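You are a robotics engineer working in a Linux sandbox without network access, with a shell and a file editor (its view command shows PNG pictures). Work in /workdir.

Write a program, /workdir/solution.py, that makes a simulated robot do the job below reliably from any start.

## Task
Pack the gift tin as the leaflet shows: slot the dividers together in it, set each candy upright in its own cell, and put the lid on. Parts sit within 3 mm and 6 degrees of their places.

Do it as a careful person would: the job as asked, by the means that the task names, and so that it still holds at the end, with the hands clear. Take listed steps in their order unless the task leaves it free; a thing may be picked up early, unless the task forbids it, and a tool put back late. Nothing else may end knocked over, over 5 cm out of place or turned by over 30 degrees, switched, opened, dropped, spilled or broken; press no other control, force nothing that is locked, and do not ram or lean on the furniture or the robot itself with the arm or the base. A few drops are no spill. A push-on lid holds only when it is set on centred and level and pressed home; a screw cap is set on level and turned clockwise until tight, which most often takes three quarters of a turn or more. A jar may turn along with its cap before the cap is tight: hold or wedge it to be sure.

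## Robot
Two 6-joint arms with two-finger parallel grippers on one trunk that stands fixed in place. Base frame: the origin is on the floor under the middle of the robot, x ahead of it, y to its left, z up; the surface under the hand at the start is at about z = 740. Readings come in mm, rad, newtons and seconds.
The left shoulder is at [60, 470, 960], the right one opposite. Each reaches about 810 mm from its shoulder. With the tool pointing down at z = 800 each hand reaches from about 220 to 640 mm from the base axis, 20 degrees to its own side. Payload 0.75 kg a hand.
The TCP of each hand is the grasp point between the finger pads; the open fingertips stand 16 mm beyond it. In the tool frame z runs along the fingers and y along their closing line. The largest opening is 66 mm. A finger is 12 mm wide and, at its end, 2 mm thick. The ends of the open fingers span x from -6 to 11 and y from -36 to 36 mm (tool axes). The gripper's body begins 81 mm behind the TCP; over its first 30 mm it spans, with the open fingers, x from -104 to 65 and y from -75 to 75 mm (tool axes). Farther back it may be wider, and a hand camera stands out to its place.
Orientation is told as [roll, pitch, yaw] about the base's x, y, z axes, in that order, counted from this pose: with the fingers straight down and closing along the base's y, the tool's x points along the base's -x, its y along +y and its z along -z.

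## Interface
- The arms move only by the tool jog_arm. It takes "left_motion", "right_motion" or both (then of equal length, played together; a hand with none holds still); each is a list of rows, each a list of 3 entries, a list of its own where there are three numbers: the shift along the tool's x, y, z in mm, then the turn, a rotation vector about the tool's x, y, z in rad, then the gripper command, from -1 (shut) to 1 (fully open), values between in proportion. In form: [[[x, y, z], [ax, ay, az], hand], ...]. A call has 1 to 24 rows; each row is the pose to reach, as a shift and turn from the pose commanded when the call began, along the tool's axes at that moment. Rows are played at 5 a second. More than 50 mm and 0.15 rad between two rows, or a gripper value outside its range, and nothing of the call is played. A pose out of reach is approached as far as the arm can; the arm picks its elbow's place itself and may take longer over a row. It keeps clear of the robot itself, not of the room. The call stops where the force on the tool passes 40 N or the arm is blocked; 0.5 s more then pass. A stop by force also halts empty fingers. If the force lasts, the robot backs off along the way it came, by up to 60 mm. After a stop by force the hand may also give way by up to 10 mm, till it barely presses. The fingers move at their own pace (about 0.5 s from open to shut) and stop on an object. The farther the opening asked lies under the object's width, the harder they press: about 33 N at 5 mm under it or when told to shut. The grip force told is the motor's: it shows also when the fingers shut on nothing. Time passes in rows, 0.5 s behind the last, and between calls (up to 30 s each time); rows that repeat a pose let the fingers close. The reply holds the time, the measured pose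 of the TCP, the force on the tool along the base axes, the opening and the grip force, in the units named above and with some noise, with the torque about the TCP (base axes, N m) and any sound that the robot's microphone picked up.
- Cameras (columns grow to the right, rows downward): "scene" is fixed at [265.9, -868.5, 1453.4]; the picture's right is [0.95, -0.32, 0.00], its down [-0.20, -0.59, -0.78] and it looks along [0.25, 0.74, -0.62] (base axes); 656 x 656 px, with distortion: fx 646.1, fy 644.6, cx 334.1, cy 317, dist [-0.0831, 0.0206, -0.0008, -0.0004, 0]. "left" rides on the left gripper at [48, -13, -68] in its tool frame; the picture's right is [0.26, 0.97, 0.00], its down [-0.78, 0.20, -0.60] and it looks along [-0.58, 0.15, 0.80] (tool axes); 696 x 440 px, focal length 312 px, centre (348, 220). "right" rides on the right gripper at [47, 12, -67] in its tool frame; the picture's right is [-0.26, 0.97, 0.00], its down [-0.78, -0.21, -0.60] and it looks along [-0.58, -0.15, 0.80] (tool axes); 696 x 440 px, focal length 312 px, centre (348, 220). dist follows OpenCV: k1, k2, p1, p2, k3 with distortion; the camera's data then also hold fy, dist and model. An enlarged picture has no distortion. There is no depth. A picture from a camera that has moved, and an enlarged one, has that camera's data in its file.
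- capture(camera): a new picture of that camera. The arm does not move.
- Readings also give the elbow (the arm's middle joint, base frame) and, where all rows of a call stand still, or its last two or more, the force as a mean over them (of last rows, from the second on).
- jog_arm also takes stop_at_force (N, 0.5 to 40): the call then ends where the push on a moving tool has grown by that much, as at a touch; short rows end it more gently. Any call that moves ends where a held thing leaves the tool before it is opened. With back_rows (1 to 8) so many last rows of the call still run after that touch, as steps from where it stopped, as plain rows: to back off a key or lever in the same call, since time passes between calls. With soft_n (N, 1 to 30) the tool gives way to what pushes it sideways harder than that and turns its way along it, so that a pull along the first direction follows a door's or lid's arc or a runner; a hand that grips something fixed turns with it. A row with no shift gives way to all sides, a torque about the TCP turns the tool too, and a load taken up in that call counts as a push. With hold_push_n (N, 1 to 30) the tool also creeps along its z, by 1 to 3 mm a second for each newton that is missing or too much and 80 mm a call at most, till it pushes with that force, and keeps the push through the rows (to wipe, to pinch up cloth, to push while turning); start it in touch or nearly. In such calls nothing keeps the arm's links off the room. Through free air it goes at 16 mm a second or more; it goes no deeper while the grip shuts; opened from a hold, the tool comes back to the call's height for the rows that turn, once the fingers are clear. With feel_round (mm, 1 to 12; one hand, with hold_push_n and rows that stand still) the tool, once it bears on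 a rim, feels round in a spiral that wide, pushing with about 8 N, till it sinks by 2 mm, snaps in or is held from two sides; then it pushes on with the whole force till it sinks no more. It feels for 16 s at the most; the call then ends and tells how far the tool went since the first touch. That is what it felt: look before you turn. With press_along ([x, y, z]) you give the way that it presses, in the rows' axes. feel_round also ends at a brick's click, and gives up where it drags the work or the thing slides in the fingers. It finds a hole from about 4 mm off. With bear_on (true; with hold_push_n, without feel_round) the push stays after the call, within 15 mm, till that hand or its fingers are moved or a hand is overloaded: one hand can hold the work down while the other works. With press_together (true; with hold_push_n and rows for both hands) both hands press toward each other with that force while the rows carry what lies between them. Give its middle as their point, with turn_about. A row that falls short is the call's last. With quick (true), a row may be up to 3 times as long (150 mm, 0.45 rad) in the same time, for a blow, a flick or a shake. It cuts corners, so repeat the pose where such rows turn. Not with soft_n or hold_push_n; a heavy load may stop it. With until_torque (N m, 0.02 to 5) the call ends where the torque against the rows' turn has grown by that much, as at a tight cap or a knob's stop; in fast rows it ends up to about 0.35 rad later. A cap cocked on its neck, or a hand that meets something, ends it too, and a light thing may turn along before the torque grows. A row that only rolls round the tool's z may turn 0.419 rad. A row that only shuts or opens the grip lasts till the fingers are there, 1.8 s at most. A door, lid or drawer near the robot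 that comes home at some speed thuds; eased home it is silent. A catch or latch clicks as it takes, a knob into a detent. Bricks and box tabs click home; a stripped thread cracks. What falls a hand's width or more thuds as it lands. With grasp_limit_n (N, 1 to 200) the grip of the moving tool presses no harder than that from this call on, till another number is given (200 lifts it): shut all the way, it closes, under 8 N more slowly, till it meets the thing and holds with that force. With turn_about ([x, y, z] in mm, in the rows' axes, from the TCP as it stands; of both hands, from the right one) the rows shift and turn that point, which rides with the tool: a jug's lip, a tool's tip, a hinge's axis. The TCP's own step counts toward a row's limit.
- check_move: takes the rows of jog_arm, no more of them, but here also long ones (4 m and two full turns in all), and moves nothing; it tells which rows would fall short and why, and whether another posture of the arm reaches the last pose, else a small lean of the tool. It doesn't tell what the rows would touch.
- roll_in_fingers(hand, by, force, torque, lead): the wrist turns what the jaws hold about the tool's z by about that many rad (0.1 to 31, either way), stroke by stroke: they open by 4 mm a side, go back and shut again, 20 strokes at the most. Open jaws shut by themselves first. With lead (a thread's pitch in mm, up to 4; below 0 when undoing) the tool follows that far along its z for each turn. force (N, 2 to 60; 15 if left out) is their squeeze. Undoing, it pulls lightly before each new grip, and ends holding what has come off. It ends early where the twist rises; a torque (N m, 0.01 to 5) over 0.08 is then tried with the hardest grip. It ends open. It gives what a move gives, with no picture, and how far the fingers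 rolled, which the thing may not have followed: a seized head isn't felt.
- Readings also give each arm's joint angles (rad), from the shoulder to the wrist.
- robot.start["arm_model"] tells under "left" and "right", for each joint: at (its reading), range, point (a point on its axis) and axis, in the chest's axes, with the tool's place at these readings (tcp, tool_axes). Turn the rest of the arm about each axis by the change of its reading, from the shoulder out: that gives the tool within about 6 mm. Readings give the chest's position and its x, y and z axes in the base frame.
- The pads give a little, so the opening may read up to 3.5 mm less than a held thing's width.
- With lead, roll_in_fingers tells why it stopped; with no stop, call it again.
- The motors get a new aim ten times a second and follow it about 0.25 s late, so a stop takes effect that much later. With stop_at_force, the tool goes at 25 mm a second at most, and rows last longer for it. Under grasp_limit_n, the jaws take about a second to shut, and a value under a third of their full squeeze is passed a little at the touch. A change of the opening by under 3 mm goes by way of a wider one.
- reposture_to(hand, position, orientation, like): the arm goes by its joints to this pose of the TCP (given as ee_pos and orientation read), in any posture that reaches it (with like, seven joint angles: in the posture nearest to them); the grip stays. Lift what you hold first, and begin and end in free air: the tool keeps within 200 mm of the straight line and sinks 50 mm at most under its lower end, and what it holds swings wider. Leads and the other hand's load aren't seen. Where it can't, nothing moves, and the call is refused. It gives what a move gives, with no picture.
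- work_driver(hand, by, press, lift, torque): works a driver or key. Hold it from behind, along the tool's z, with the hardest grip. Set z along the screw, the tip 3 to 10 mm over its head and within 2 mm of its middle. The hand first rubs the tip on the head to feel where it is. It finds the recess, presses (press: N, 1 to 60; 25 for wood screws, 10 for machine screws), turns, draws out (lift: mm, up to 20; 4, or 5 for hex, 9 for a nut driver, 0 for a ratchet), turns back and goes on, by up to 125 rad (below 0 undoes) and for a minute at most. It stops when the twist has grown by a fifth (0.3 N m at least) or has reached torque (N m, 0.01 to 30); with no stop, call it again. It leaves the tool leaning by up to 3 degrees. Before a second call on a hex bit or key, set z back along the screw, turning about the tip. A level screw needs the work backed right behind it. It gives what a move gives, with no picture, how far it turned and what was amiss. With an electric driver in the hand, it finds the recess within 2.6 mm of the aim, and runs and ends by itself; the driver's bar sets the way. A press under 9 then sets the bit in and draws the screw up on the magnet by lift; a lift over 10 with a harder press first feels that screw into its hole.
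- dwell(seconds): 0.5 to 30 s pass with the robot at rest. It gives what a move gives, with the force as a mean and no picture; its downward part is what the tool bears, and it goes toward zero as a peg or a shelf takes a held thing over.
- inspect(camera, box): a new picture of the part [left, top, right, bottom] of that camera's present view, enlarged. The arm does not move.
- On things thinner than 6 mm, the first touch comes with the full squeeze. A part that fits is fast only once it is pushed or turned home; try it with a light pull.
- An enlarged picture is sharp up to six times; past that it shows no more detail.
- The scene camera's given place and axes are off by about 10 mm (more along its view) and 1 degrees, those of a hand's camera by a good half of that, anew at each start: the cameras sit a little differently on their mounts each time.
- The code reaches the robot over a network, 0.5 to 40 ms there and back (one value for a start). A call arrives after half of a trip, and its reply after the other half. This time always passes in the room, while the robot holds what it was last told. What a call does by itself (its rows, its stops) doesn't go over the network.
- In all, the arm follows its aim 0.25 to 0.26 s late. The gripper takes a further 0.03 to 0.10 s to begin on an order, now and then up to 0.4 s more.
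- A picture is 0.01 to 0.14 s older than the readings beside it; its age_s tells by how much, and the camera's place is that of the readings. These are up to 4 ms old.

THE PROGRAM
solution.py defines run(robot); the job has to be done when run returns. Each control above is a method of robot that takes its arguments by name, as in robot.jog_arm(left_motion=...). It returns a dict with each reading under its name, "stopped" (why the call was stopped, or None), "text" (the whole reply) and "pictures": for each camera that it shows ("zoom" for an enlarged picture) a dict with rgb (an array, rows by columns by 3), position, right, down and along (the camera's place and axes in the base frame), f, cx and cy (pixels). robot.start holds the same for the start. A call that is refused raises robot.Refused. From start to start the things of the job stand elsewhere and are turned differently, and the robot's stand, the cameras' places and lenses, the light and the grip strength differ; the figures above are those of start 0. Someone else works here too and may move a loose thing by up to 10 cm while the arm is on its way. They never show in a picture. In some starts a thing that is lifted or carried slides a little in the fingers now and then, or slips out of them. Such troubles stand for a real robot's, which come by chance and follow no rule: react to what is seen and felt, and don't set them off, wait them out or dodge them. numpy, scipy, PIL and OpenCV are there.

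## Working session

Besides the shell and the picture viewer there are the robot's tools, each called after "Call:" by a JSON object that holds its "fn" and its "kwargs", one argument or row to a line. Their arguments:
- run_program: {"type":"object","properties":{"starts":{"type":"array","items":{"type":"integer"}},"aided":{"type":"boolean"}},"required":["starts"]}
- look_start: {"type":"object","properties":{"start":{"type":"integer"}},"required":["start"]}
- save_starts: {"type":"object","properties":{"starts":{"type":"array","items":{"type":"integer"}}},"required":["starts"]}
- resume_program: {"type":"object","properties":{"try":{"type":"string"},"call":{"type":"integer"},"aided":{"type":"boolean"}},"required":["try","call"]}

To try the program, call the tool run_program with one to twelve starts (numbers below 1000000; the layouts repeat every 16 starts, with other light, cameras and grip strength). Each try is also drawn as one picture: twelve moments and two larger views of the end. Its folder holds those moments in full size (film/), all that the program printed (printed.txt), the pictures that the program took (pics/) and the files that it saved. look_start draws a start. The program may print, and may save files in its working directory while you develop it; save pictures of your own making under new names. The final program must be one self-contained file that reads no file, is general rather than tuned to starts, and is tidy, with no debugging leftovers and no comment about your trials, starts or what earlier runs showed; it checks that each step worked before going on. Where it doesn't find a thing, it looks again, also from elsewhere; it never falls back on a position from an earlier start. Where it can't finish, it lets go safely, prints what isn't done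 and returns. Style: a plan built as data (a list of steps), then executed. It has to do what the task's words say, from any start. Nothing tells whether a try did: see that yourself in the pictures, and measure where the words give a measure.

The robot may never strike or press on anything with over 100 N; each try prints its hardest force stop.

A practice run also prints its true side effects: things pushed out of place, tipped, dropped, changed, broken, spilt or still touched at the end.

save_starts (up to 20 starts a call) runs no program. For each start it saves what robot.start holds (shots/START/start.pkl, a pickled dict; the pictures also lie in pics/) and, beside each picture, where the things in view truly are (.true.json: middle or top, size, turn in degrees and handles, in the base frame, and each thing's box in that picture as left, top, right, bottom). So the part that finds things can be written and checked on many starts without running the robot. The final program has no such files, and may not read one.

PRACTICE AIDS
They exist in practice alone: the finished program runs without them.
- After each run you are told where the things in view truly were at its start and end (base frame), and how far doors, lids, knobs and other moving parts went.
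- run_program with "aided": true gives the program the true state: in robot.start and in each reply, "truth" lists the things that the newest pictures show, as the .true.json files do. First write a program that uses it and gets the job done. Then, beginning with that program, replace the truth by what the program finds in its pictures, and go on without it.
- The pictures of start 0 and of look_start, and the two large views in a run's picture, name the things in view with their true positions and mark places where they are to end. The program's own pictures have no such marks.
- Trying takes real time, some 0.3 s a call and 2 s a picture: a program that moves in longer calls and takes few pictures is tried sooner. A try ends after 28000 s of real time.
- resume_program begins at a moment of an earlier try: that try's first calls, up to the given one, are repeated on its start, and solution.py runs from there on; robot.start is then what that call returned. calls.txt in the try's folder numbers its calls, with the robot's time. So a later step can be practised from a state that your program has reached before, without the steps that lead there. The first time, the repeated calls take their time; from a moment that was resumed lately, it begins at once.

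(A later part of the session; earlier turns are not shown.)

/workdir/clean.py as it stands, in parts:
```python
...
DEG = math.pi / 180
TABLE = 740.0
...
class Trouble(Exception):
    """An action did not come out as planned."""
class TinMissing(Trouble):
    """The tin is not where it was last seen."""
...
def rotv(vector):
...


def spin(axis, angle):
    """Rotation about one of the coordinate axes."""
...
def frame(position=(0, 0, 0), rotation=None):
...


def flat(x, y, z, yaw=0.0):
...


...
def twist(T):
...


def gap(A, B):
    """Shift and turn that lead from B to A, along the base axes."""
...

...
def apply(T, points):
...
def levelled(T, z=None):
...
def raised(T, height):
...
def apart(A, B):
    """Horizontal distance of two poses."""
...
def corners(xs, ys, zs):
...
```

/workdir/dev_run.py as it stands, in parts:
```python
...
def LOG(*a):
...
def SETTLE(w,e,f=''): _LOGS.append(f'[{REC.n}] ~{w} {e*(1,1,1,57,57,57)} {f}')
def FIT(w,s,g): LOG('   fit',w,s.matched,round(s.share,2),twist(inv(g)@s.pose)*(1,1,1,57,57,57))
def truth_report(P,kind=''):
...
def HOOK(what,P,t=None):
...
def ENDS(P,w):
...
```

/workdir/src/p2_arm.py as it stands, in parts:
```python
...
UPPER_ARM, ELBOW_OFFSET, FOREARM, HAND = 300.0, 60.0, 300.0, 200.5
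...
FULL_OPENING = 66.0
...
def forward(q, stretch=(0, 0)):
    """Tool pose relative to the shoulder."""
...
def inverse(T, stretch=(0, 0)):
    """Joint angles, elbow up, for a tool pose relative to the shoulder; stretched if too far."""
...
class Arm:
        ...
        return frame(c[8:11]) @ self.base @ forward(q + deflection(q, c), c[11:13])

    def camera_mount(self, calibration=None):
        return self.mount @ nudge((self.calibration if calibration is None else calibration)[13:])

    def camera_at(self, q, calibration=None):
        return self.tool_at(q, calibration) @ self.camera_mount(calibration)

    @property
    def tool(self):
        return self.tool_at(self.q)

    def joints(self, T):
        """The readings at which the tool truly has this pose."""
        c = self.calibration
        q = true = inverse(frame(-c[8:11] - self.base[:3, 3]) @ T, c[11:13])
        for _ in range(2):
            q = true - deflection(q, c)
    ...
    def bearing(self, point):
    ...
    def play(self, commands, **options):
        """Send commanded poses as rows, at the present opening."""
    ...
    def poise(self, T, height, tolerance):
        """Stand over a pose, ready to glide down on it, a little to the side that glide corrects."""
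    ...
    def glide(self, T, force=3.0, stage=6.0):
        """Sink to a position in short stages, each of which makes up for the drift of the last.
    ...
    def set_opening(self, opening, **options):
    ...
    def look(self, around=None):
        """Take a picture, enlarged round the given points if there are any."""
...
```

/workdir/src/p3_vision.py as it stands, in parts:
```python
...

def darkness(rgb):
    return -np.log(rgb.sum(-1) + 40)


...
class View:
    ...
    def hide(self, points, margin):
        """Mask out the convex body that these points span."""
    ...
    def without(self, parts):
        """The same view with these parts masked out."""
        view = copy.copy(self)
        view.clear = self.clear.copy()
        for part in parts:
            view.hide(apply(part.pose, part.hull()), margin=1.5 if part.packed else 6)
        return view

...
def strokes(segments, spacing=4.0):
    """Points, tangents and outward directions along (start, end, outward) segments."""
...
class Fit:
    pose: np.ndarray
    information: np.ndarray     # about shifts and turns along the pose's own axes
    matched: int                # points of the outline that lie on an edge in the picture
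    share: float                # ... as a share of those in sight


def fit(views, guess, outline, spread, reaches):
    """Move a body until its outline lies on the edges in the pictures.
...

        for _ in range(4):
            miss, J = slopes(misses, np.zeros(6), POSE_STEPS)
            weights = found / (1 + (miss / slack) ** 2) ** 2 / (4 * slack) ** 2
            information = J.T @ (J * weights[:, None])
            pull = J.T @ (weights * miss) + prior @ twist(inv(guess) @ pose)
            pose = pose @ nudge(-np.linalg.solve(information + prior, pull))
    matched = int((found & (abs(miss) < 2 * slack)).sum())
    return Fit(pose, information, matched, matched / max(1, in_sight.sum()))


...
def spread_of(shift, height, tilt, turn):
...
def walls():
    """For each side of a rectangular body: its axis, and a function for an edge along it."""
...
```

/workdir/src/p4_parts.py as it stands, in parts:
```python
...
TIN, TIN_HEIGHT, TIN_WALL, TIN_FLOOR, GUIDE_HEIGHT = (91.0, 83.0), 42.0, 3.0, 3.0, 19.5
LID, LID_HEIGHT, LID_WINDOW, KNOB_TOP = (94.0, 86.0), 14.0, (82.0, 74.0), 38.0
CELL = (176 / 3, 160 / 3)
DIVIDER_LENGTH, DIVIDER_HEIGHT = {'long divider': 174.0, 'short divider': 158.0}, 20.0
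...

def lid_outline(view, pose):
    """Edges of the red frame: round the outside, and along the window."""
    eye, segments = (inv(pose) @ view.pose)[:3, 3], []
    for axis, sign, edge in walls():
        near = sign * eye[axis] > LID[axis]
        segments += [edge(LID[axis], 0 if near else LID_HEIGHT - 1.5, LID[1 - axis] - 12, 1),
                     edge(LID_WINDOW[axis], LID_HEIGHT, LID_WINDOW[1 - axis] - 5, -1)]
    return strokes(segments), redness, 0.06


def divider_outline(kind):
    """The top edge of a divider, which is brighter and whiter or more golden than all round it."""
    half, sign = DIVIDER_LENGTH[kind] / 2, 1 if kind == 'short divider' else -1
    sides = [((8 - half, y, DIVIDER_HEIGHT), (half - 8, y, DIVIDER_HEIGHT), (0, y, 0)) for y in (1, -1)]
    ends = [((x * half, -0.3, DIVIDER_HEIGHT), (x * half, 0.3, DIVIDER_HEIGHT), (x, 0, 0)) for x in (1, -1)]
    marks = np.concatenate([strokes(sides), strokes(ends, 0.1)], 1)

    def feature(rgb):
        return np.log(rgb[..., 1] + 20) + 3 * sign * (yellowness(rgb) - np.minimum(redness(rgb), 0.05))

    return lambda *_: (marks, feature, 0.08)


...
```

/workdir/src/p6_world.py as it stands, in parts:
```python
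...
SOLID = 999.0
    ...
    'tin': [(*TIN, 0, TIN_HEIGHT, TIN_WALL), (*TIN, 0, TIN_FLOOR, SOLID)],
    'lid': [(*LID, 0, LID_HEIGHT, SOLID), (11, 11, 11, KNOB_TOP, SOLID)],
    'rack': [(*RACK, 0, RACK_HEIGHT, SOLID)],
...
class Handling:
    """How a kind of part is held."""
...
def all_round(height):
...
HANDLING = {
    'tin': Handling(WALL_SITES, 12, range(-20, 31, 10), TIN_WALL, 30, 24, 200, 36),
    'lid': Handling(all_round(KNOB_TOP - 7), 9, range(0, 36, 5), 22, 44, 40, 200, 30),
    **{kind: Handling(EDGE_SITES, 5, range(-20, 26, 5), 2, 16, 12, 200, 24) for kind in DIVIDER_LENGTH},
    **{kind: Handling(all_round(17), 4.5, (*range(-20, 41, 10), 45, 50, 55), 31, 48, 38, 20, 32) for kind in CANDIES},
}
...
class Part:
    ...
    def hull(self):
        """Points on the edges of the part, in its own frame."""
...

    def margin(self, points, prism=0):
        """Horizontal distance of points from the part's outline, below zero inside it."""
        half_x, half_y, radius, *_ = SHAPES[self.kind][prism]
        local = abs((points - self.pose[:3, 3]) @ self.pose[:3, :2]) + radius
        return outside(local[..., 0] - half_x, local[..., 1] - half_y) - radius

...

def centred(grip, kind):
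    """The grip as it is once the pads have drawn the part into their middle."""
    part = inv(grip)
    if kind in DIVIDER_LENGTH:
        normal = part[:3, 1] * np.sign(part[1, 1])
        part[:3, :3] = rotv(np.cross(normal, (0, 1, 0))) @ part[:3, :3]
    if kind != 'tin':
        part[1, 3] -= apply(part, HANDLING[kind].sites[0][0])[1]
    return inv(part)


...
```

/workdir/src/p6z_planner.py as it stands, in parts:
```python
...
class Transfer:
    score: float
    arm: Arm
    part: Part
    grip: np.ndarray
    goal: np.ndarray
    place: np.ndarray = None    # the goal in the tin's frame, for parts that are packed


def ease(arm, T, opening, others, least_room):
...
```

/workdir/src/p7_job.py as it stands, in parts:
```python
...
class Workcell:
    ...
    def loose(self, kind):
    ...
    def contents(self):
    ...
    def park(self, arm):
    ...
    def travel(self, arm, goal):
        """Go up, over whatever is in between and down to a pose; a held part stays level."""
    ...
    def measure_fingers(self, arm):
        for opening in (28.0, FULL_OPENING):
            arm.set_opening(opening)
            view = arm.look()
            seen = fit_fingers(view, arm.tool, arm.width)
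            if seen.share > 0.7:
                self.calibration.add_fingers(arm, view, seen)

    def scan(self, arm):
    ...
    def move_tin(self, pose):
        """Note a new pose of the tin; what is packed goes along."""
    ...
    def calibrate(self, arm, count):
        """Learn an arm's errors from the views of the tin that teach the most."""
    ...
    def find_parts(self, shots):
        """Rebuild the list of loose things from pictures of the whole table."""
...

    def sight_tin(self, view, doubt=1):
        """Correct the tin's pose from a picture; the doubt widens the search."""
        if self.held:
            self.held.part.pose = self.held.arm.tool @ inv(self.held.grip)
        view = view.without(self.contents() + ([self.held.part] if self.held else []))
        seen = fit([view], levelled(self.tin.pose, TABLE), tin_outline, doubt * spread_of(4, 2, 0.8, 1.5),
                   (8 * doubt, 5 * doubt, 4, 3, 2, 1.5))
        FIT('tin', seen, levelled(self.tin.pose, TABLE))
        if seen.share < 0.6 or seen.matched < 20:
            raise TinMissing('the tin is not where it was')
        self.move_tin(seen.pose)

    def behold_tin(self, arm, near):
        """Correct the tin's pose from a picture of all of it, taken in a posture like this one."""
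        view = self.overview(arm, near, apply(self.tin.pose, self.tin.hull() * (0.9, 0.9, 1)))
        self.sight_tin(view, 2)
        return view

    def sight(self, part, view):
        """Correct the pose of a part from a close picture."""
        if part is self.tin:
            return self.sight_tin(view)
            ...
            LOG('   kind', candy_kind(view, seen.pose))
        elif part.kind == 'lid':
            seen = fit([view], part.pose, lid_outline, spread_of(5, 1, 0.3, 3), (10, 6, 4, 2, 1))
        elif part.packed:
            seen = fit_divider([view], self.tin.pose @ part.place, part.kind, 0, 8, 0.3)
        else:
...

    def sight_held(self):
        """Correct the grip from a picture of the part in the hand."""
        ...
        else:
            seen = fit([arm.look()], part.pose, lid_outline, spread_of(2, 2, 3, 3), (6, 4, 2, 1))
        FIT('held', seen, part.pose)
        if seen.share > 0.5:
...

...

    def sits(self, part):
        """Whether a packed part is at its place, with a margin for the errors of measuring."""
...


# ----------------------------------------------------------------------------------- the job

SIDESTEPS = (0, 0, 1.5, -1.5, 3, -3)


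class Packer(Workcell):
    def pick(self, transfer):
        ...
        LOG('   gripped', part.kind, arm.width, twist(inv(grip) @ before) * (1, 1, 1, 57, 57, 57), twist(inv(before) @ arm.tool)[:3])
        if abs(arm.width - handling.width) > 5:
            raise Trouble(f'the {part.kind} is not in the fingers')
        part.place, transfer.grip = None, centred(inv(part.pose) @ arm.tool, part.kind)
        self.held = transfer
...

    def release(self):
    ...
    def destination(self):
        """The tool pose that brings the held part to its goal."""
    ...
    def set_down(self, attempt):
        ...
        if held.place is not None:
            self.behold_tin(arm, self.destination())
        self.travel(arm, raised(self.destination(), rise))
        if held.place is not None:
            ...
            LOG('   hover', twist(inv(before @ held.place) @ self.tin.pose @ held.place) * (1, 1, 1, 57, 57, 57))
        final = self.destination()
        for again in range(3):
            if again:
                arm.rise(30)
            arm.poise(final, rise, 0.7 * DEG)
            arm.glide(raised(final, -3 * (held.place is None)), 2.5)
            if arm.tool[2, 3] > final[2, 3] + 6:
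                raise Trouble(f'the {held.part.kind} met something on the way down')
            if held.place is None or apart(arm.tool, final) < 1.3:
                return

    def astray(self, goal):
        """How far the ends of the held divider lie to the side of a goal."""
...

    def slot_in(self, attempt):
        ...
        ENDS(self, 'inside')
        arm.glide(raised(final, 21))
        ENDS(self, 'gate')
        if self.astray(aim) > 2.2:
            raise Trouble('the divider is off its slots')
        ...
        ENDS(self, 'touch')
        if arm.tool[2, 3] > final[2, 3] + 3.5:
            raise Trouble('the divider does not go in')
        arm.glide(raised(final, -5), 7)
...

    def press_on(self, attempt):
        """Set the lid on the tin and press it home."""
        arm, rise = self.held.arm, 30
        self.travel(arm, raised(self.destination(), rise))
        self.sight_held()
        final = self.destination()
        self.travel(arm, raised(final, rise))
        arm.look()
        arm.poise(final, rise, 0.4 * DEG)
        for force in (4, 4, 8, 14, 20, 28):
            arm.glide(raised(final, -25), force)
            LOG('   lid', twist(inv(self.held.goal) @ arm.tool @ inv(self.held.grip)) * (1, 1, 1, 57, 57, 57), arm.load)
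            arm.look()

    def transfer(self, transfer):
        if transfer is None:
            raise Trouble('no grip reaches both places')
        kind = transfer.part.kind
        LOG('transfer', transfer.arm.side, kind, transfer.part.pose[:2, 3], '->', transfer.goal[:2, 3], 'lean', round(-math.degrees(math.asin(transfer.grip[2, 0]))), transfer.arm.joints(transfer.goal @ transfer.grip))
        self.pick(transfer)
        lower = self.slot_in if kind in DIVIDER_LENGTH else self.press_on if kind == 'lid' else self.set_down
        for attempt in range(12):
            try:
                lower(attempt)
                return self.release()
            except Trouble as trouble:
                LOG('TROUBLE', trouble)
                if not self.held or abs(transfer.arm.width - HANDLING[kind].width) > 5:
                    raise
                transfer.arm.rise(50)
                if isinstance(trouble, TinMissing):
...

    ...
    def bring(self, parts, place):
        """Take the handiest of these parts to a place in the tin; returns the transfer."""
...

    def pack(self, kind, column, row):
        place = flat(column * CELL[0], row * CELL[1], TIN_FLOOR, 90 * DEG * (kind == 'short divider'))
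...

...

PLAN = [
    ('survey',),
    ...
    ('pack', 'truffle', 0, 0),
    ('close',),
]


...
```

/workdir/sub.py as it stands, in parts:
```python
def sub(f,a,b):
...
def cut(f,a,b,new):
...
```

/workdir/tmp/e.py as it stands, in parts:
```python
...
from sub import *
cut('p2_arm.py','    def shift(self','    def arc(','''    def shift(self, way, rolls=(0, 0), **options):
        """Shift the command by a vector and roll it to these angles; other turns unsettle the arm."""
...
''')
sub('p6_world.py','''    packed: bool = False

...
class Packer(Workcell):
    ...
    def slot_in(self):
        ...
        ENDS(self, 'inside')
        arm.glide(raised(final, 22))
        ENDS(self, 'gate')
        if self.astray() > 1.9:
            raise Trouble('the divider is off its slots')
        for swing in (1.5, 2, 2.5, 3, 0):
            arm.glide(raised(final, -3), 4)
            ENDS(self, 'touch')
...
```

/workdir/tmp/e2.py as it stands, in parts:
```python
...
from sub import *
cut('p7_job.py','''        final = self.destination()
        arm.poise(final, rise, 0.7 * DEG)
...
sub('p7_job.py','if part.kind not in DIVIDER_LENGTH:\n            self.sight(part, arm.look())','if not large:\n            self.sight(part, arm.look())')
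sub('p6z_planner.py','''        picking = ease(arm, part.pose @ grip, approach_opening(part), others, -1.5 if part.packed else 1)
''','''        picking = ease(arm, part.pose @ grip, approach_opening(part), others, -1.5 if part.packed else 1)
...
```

View /workdir/tmp/a.png

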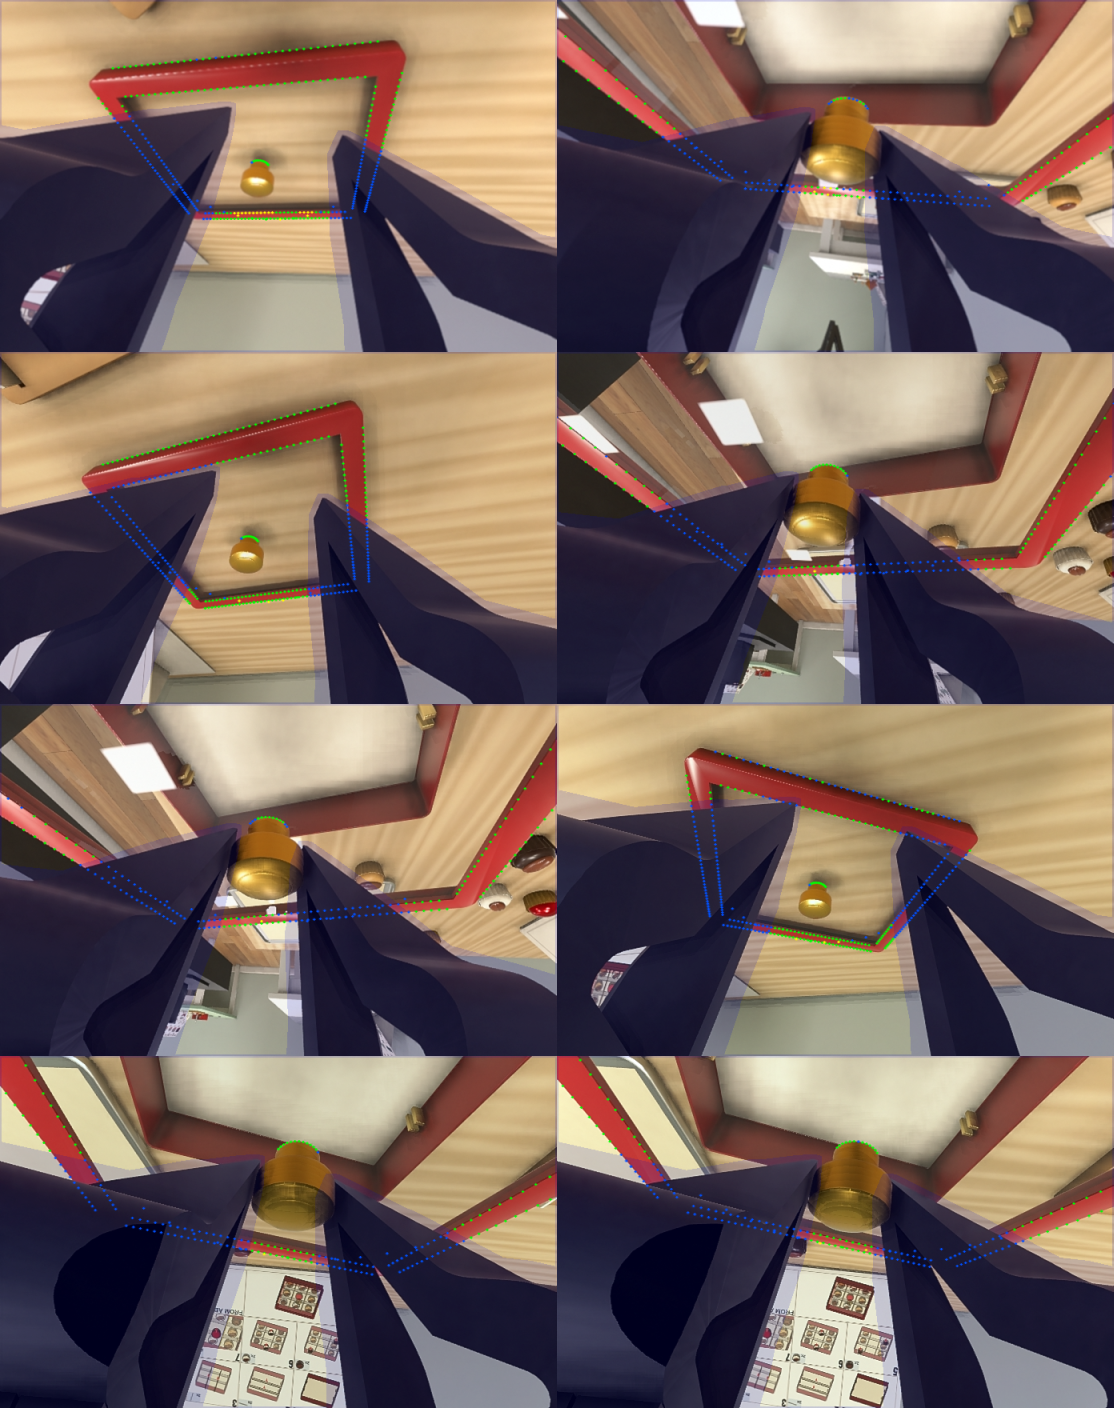

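```bash
cd /workdir && cp -r src src_bak_0100 && cat > tmp/e1.py <<'E'
import sys; sys.path.insert(0,'/workdir')
from sub import *
# --- arm
sub('p2_arm.py','''    @property
    def load(self):''','''    def trim(self, T, tolerance=0.6):
        """Bring the tool straight over a pose by the wrist, which sticks less than the shoulder."""
        axes = spin(2, self.bearing(T[:3, 3]))
        slack = np.array([0, 0.008, 0, 0, 0, 0])
        for k in range(7):
            error = gap(T, self.tool)
            SETTLE('trim', error)
            if k == 6 or (norm(error[:2]) < tolerance and abs(error[5]) < tolerance / 100):
                break
            if k == 0:
                self.play([forward(inverse(self.command) - slack)] * 2)
                error = gap(T, self.tool)
            out, across, _ = 0.8 * error[:3] @ axes
            wrist = apply(self.command, (0, 0, -HAND))
            swing = frame(wrist + across * axes[:, 1], rotv(-axes[:, 1] * out / HAND)) @ frame(-wrist)
            self.play([swing @ self.command @ flat(0, 0, 0, 0.8 * error[5] * self.tool[2, 2])] * 2)
        if k:
            self.play([forward(inverse(self.command) + slack)] * 2)
            SETTLE('trimmed', gap(T, self.tool))

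    @property
    def load(self):''')
# --- vision
sub('p3_vision.py','''def darkness(rgb):''','''def vividness(rgb):
    return np.maximum(rgb[..., 0] - rgb[..., 1], rgb[..., 1] - rgb[..., 2]) / 255


def darkness(rgb):''')
sub('p3_vision.py','''            view.hide(apply(part.pose, part.hull()), margin=1.5 if part.packed else 6)''','''            for piece in part.opaque():
                view.hide(apply(part.pose, piece), margin=1.5 if part.packed else 6)''')
sub('p4_parts.py','LID, LID_HEIGHT, LID_WINDOW, KNOB_TOP = (94.0, 86.0), 14.0, (82.0, 74.0), 38.0','LID, LID_HEIGHT, LID_WINDOW, LID_SEAT = (94.6, 86.6), 13.2, (81.8, 73.8), 31.0\nKNOB_RADIUS, KNOB_NECK, KNOB_TOP = 13.0, 7.9, 38.0')
cut('p4_parts.py','def lid_outline','def divider_outline','''def lid_outline(view, pose):
    """Edges of the red frame, round the outside and along the window, and the foot of the knob."""
    eye, segments = (inv(pose) @ view.pose)[:3, 3], []
    for axis, sign, edge in walls():
        near = sign * eye[axis] > LID[axis]
        segments += [edge(LID[axis], 0 if near else LID_HEIGHT - 0.2, LID[1 - axis] - 12, 1),
                     edge(LID_WINDOW[axis], LID_HEIGHT, LID_WINDOW[1 - axis] - 7, -1)]
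    spokes = np.array([spin(2, math.atan2(eye[1], eye[0]) + angle * DEG)[:, 0] for angle in range(-60, 61, 10)])
    foot = [KNOB_NECK * spokes + (0, 0, LID_HEIGHT - 0.3), np.cross((0, 0, 1), spokes), spokes]
    return np.concatenate([strokes(segments), foot], 1), vividness, 0.1


''')
# --- world
sub('p6_world.py','(11, 11, 11, KNOB_TOP, SOLID)','(*[KNOB_RADIUS] * 3, KNOB_TOP, SOLID)')
sub('p6_world.py',"range(0, 36, 5), 22, 44, 40, 200, 30)","range(0, 36, 5), 25, 46, 42, 200, 30)")
sub('p6_world.py',"Handling(all_round(17), 4.5, (*range(-20, 41, 10), 45, 50, 55), 31, 48, 38, 20, 32)","Handling(all_round(19), 3.5, (*range(-20, 41, 10), 45, 50, 55), 32, 48, 37, 20, 30)")
sub('p6_world.py','''    def margin(self, points, prism=0):''','''    def opaque(self):
        """The convex pieces of the part that hide what lies behind them."""
        if self.kind != 'lid':
            return [self.hull()]
        bars = [np.vstack([edge(offset, z, LID[1 - axis], 0)[:2] for z in (0, LID_HEIGHT)
                           for offset in (LID_WINDOW[axis], LID[axis])]) for axis, _, edge in walls()]
        return bars + [corners(*[(-KNOB_RADIUS, KNOB_RADIUS)] * 2, (LID_HEIGHT, KNOB_TOP))]

    def margin(self, points, prism=0):''')
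# --- job
cut('p7_job.py','    def sight_tin(','    def behold_tin','''    def sight_tin(self, view, doubt=1):
        """Correct the tin's pose from a picture; with little doubt, a poor picture is passed over."""
        if self.held:
            self.held.part.pose = self.held.arm.tool @ inv(self.held.grip)
        view = view.without(self.contents() + ([self.held.part] if self.held else []))
        seen = fit([view], levelled(self.tin.pose, TABLE), tin_outline, doubt * spread_of(4, 2, 0.8, 1.5),
                   (8 * doubt, 5 * doubt, 4, 3, 2, 1.5))
        FIT('tin', seen, levelled(self.tin.pose, TABLE))
        if seen.share > 0.6 and seen.matched > 20:
            self.move_tin(seen.pose)
        elif doubt > 1 or seen.matched < 0.4 * (seen.in_sight - 20):
            raise TinMissing('the tin is not where it was')

''')
sub('p3_vision.py','''    share: float                # ... as a share of those in sight
''','''    in_sight: int

    @property
    def share(self):
        return self.matched / max(1, self.in_sight)
''')
sub('p3_vision.py','matched, matched / max(1, in_sight.sum()))','matched, int(in_sight.sum()))')
sub('p7_job.py','''        elif part.kind == 'lid':
            seen = fit([view], part.pose, lid_outline, spread_of(5, 1, 0.3, 3), (10, 6, 4, 2, 1))''','''        elif part.kind == 'lid':
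            spread = spread_of(3, 4, 3, 2) if part.packed else spread_of(5, 1, 0.3, 3)
            seen = fit([view], part.pose, lid_outline, spread, (10, 6, 4, 2, 1))''')
sub('p7_job.py','''spread_of(2, 2, 3, 3), (6, 4, 2, 1))
        FIT''','''spread_of(2, 3, 3, 3), (12, 8, 5, 3, 2, 1))
        FIT''')
cut('p7_job.py','    def sits(','# -------------------------------------------------------------------------------','''    def sits(self, part, strict=True):
        """Whether a packed part is at its place; if strict, with a margin for errors of measuring."""
        offset = self.offset(part, part.place)
        LOG('   sits', part.kind, offset * (1, 1, 1, 57, 57, 57))
        if part.kind == 'lid':
            return offset[2] < 4 and norm(offset[3:5]) < 2.2 * DEG
        shift, turn = (2.0, 4) if strict else (2.9, 5.5)
        turn = {'long divider': 1.5, 'short divider': 3, 'truffle': 360}.get(part.kind, turn)
        return norm(offset[:2]) < (3.5 if part.kind in DIVIDER_LENGTH else shift) and abs(offset[5]) < turn * DEG


''')
cut('p7_job.py','        final = self.destination()\n        for again in range(3)','    def astray','''        final = self.destination()
        arm.poise(final, rise, 0.7 * DEG)
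        arm.glide(raised(final, -3 if held.place is None else 1.5), 2.5)
        if arm.tool[2, 3] > final[2, 3] + 6:
            raise Trouble(f'the {held.part.kind} met something on the way down')
        if held.place is not None:
            arm.trim(final, 0.5)

''')
sub('p7_job.py','''        arm.glide(raised(final, 21))
        ENDS(self, 'gate')
''','''        arm.glide(raised(final, 22))
        ENDS(self, 'gate')
        along = (inv(aim) @ arm.tool @ inv(self.held.grip))[0, 3]
        arm.trim(aim @ frame((along, 0, 0)) @ self.held.grip)
        ENDS(self, 'trimmed')
''')
sub('p7_job.py',"final[2, 3] + 3.5:\n            raise Trouble('the divider does not","final[2, 3] + 5.5:\n            raise Trouble('the divider does not")
sub('p7_job.py','''        final = self.destination()
        aim = self.held.goal @ frame((0, SIDE''','''        self.destination()
        aim = self.held.goal @ frame((0, SIDE''')
cut('p7_job.py','    def press_on','    def transfer(','''    def press_on(self, attempt):
        """Set the lid on the tin, which is seen through its window, and press it home."""
        arm, rise = self.held.arm, 36
        self.sight_held()
        self.behold_tin(arm, self.destination())
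        self.travel(arm, raised(self.destination(), rise))
        self.sight_held()
        before = self.tin.pose
        self.sight_tin(arm.look(), 0.5)
        LOG('   hover', twist(inv(before) @ self.tin.pose) * (1, 1, 1, 57, 57, 57))
        final = frame((*LID_SIDESTEPS[attempt % len(LID_SIDESTEPS)], 0)) @ self.destination()
        arm.poise(final, rise, 0.4 * DEG)
        arm.glide(raised(final, 16))
        arm.trim(final)
        LIDLOG(self, 'trimmed')
        arm.glide(raised(final, -4), 5, 3)
        LIDLOG(self, 'touch')
        if arm.tool[2, 3] > final[2, 3] + 2:
            arm.shift((0, 0, 0), 2 * np.array([1, 1, -1, -1, 0, 0]))
            arm.glide(raised(final, -4), 7, 2)
            LIDLOG(self, 'wiggled')
        self.sight_held()
        LIDLOG(self, 'seen')
        offset = self.offset(self.held.part, self.held.place)
        if offset[2] > 4 or norm(offset[3:5]) > 2.5 * DEG:
            raise Trouble('the lid rests on the rim')
        arm.glide(raised(final, -20), 15)
        LIDLOG(self, 'pressed')

''')
sub('p7_job.py','SIDESTEPS = (0, 0, 1.5, -1.5, 3, -3)','SIDESTEPS = (0, 0, 1.5, -1.5, 3, -3)\nLID_SIDESTEPS = ((0, 0), (0, 0), (2, 0), (-2, 0), (0, 2), (0, -2), (2, 2), (-2, -2), (2, -2), (-2, 2))')
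cut('p7_job.py','    def pack(','PLAN = [','''    def fill(self, kind, place):
        """See to it that a part of this kind sits at a place in the tin."""
        for attempt in range(6):
            there = [part for part in self.contents() if part.kind == kind and apart(part.place, place) < 1]
            if there and self.sits(there[0], strict=0 < attempt < 3):
                return
            if not there + self.loose(kind):
                raise Trouble(f'no {kind} is in sight')
            done = self.bring(there or self.loose(kind), place)
            view = done.arm.look()
            self.sight_tin(view)
            self.sight(done.part, view)
            HOOK('packed', self, done)
        raise Trouble(f'the {kind} does not stay at its place')

    def pack(self, kind, column, row):
        self.fill(kind, flat(column * CELL[0], row * CELL[1], TIN_FLOOR, 90 * DEG * (kind == 'short divider')))

    def close(self):
        self.fill('lid', frame((0, 0, LID_SEAT)))

    def clear_hands(self):
        """Stand whatever is held back where it came from, and lift both hands away, open."""
        held = self.held
        if held and holds(held.arm, held.part):
            held.goal, held.place = held.origin, None
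            self.travel(held.arm, raised(self.destination(), 30))
            held.arm.poise(self.destination(), 30, 0.7 * DEG)
            held.arm.glide(raised(self.destination(), -3))
            self.release()
        self.held = None
        for arm in self.arms:
            if arm.opening == 0:
                arm.set_opening(arm.width + 6)
            if arm.tool[2, 3] < TABLE + 100:
                arm.rise(50)
        for arm in self.arms:
            self.park(arm)
            arm.set_opening(FULL_OPENING)

    def recover(self):
        """Look at the whole table afresh."""
        self.clear_hands()
        self.calibrate(min(self.arms, key=lambda arm: apart(arm.base, self.tin.pose)), 2)
        self.find_parts(self.scan(self.left) + self.scan(self.right))


''')
sub('p7_job.py',"    ('close',),\n","    ('close',),\n    ('clear_hands',),\n")
sub('p7_job.py',"if abs(arm.width - handling.width) > 5:","if not holds(arm, part):")
sub('p7_job.py',"if not self.held or abs(transfer.arm.width - HANDLING[kind].width) > 5:","if not self.held or not holds(transfer.arm, transfer.part):")
sub('p7_job.py',"        part.place, transfer.grip = None, centred","        part.place, transfer.origin, transfer.grip = None, part.pose, centred")
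sub('p6z_planner.py',"for parts that are packed\n","for parts that are packed\n    origin: np.ndarray = None   # where the part was picked up\n")
sub('p6_world.py','def centred(','''def holds(arm, part):
    """Whether the shut fingers stand as far apart as this part keeps them."""
    return arm.width > 0.3 and abs(arm.width - HANDLING[part.kind].width) < 5


def centred(''')
sub('p7_job.py',"for opening in (28.0, FULL_OPENING):","arm.set_opening(0)\n        LOG('empty', arm.width)\n        for opening in (28.0, FULL_OPENING):")
E
python tmp/e1.py && cat >> dev_run.py <<'E'
def LIDLOG(P,w):
    h=P.held; LOG('   lid',w,twist(inv(h.goal)@h.arm.tool@inv(h.grip))*(1,1,1,57,57,57),h.arm.load); truth_report(P,'lid')
FAILS=2
E
python build.py dev_run.py dbg.py && python -c "import solution" && cat tmp/w2.py; grep -h "gripped.*divider" runs/02[78]*/notes.txt | awk '{print $5}' | sort | uniq -c | tr '\n' ' '
```

```text
import sys,time; sys.path.insert(0,'/workdir')
from tools import *
from tmp.lay import layout
KIND={'pecan praline':'praline','pecan chocolate':'chocolate','divinity candy':'divinity','foil truffle':'truffle','gift tin':'tin','window lid':'lid','candy tray':'tray','long divider':'long divider','short divider':'short divider'}
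class R: start=pickle.load(open('/workdir/shots/0/start.pkl','rb'))
arms=[Arm(R,s) for s in('left','right')]
def world(s):
    T=layout(s); parts=[]
    for t in T:
        if t['name'] in KIND:
            k=KIND[t['name']]; parts.append(Part(k,flat(*t['centre'][:2],TABLE+(6 if 'divider' in k else 4 if k in CANDIES and t['centre'][2]>757 else 0),np.radians(t['yaw']))))
        if t['name']=='leaflet': parts.append(Part('leaflet',flat(t['centre'][0]-92,t['centre'][1],TABLE)@frame((0,0,0),spin(1,27*DEG))@frame((50,0,0))))
    D=[p for p in parts if 'divider' in p.kind]; c=np.mean([p.pose[:2,3] for p in D],0); parts.append(Part('rack',flat(*c,TABLE,yaw_of(D[0].pose))))
    return parts
JOB=[('long divider',0,.5),('long divider',0,-.5),('short divider',.5,0),('short divider',-.5,0),('praline',-1,1),('praline',-1,0),('praline',1,0),('praline',1,-1),('chocolate',1,1),('chocolate',-1,-1),('divinity',0,1),('divinity',0,-1),('truffle',0,0),('lid',0,0)]
def d(t): return t.arm.side[0]+'%d'%round(np.degrees(math.asin(t.grip[0,2]*0+(t.grip[2,0]))))+'(%.0f)'%t.score
def sim(parts):
    t0=time.time(); tin=[p for p in parts if p.kind=='tin'][0]; st=stations(tin,arms,parts)[0]; out=[]
    if st is not tin.pose:
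        ghost=Part('tin',st)
        for c in in_the_way(st,parts):
            t=plan_restaging(arms,c,[],parts+[ghost]); out.append('clear:'+(d(t) if t else 'FAIL'))
            if t: c.pose=t.goal
        t=plan_transfer(arms,tin,[st],parts); out.append('tin:'+(d(t) if t else 'FAIL')); tin.pose=st
    for k,i,j in JOB:
        goal=tin.pose@flat(i*CELL[0],j*CELL[1],30 if k=='lid' else 4,90*DEG*(k=='short divider')); G=turned(k,goal)
        cs=[p for p in parts if p.kind==k and not p.packed]
        ts=[t for t in (plan_transfer(arms,p,G,parts) for p in cs) if t]; pre=''
        if not ts and k in CANDIES:
            for p in cs:
                t=plan_restaging(arms,p,G,parts)
                if t: p.pose=t.goal; pre='*'+d(t); ts=[plan_transfer(arms,p,G,parts)]; break
        if not ts: out.append(k[0]+':FAIL'); p=cs[0]; p.pose=goal; p.place=np.eye(4); continue
        t=max(ts,key=lambda t:t.score); t.part.pose=t.goal; t.part.place=np.eye(4); out.append(k[0]+':'+pre+d(t))
    return st[:2,3].round(),round(np.degrees(yaw_of(st))%180),' '.join(out),round(time.time()-t0)
if __name__=='__main__':
  for s in range(int(sys.argv[1]),16,2): print(s,*sim(world(s)),flush=True)
      1 0.6       2 0.7       1 0.9       4 1.0       2 1.1 
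```

```bash
cd /workdir && cat tools.py | head -12; nproc; (python tmp/w2.py 0 > tmp/o0.txt 2>&1 & python tmp/w2.py 1 > tmp/o1.txt 2>&1; wait); sort -n tmp/o0.txt tmp/o1.txt
```

```text
import sys; sys.path.insert(0,'/workdir')
import clean as C
from clean import *
from dev import mont, pickle, glob, json
from replay import Fake, Done
np.set_printoptions(precision=2,suppress=True,linewidth=170)
def truths(log,upto=None):
    T={}
    for n,k,r in log[:upto]:
        for t in r.get('truth') or []: T[(t['name'],tuple(t['centre']))]=t
    return list(T.values())
def named(T,n): return [t for t in T if n in t['name']]
2
0 [350. -30.] 5 clear:r0(45) tin:r0(45) l:l20(37) l:l5(44) s:l-5(43) s:l15(42) p:r20(43) p:r10(43) p:r20(43) p:r20(39) c:r20(43) c:r20(38) d:r0(45) d:r-20(34) t:r20(43) l:l-25(44) 7
1 [350. -50.] 2 clear:r0(45) tin:r0(45) l:l15(42) l:r-25(36) s:l20(41) s:l15(42) p:r20(43) p:r0(43) p:r0(43) p:r20(43) c:r-20(39) c:r20(43) d:r10(45) d:r20(41) t:r10(44) l:l-35(41) 10
2 [360. -30.] 8 tin:r0(45) l:l10(43) l:l20(36) s:l15(42) s:l-10(43) p:r20(43) p:r0(43) p:r10(42) p:r20(43) c:r20(35) c:r-30(26) d:r20(44) d:r-30(30) t:r20(41) l:l-20(44) 5
3 [360.   0.] 107 clear:r20(43) clear:r0(45) clear:r0(45) tin:l0(43) l:l-5(43) l:l-5(43) s:l0(44) s:l10(39) p:r10(42) p:r0(43) p:r20(40) p:r20(33) c:r10(40) c:r20(42) d:r0(45) d:r20(36) t:r10(45) l:l-30(43) 12
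4 [360.   0.] 3 clear:r0(45) clear:r0(45) clear:r20(44) tin:l-20(44) l:l20(41) l:l0(44) s:l0(44) s:l10(43) p:r10(40) p:r20(40) p:r0(43) p:r20(42) c:r10(42) c:r-20(37) d:r0(45) d:r20(44) t:r20(41) l:l-15(44) 14
5 [350.   0.] 87 clear:r0(45) clear:r10(45) tin:l0(45) l:l10(43) l:l0(44) s:l15(42) s:l0(44) p:l20(43) p:r20(43) p:r0(43) p:r20(40) c:r20(43) c:l20(37) d:r10(44) d:l-30(30) t:r10(45) l:l-10(45) 11
6 [360.   0.] 3 clear:r20(43) clear:r0(45) tin:r-30(42) l:l0(44) l:l20(41) s:l10(43) s:l0(44) p:r20(42) p:r0(43) p:r20(40) p:r10(40) c:r20(36) c:r10(42) d:r20(44) d:r20(36) t:r10(44) l:l-20(44) 9
7 [350.  50.] 0 clear:r-30(35) clear:r20(44) tin:l0(45) l:l0(44) l:l0(44) s:l0(44) s:l0(44) p:r10(35) p:l10(40) p:r10(42) p:r-30(29) c:r10(41) c:*r-40(30)r-30(31) d:r20(42) d:r20(35) t:r20(44) l:l-35(41) 10
8 [360.   0.] 178 clear:r20(44) clear:r20(44) clear:r0(45) tin:l-10(45) l:l20(42) l:l0(44) s:l0(44) s:l10(43) p:r10(41) p:r10(41) p:r0(43) p:*r20(41)r20(41) c:r10(42) c:r20(38) d:r10(45) d:r20(40) t:r10(45) l:l-15(44) 11
9 [360.   0.] 165 clear:r10(43) tin:r0(45) l:l0(44) l:l10(43) s:l15(42) s:l0(44) p:r20(42) p:r0(43) p:r10(43) p:r20(40) c:r20(41) c:*l-45(28)l20(42) d:r20(43) d:r0(45) t:r10(44) l:l-20(44) 10
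10 [360.   0.] 12 clear:r20(41) tin:l-20(43) l:l10(40) l:l0(44) s:l0(44) s:l-10(43) p:r20(40) p:l10(42) p:r0(43) p:r20(42) c:r10(42) c:r20(37) d:r0(45) d:r20(44) t:r-30(32) l:l-35(39) 7
11 [350.  50.] 1 clear:l20(44) clear:r10(45) tin:l0(45) l:l0(44) l:l0(44) s:l0(44) s:l0(44) p:l-20(39) p:r20(38) p:r20(43) p:r20(36) c:r10(41) c:r-30(31) d:r20(41) d:l20(40) t:r20(44) l:l-15(44) 11
12 [340.  60.] 94 clear:r20(44) clear:r0(45) clear:r20(40) tin:l0(45) l:l0(44) l:l0(44) s:l0(44) s:l0(44) p:l-30(30) p:r20(38) p:r0(43) p:r10(41) c:r20(37) c:r20(32) d:l20(43) d:r10(44) t:r20(40) l:l-30(43) 10
13 [360.   0.] 74 tin:l0(45) l:l15(42) l:l0(44) s:l15(42) s:l0(44) p:l20(40) p:r20(41) p:r0(43) p:r20(41) c:r20(42) c:*r-30(34)r20(40) d:r10(45) d:*r20(40)r0(45) t:r20(43) l:l-20(44) 8
14 [360.   0.] 91 clear:r20(41) clear:r0(45) clear:r0(45) tin:l-20(44) l:l10(43) l:l0(44) s:l20(41) s:l0(44) p:r20(39) p:r20(42) p:r0(43) p:r20(42) c:r-20(37) c:*r-40(29)r10(38) d:r20(44) d:r0(45) t:r10(45) l:l-5(45) 14
15 [350.  50.] 0 clear:r0(45) clear:r20(42) tin:l0(45) l:l0(44) l:l0(44) s:l0(44) s:l0(44) p:r20(37) p:r20(43) p:r20(38) p:l-40(20) c:r-30(31) c:r10(40) d:r20(38) d:l-30(34) t:r20(44) l:l-15(44) 10
```

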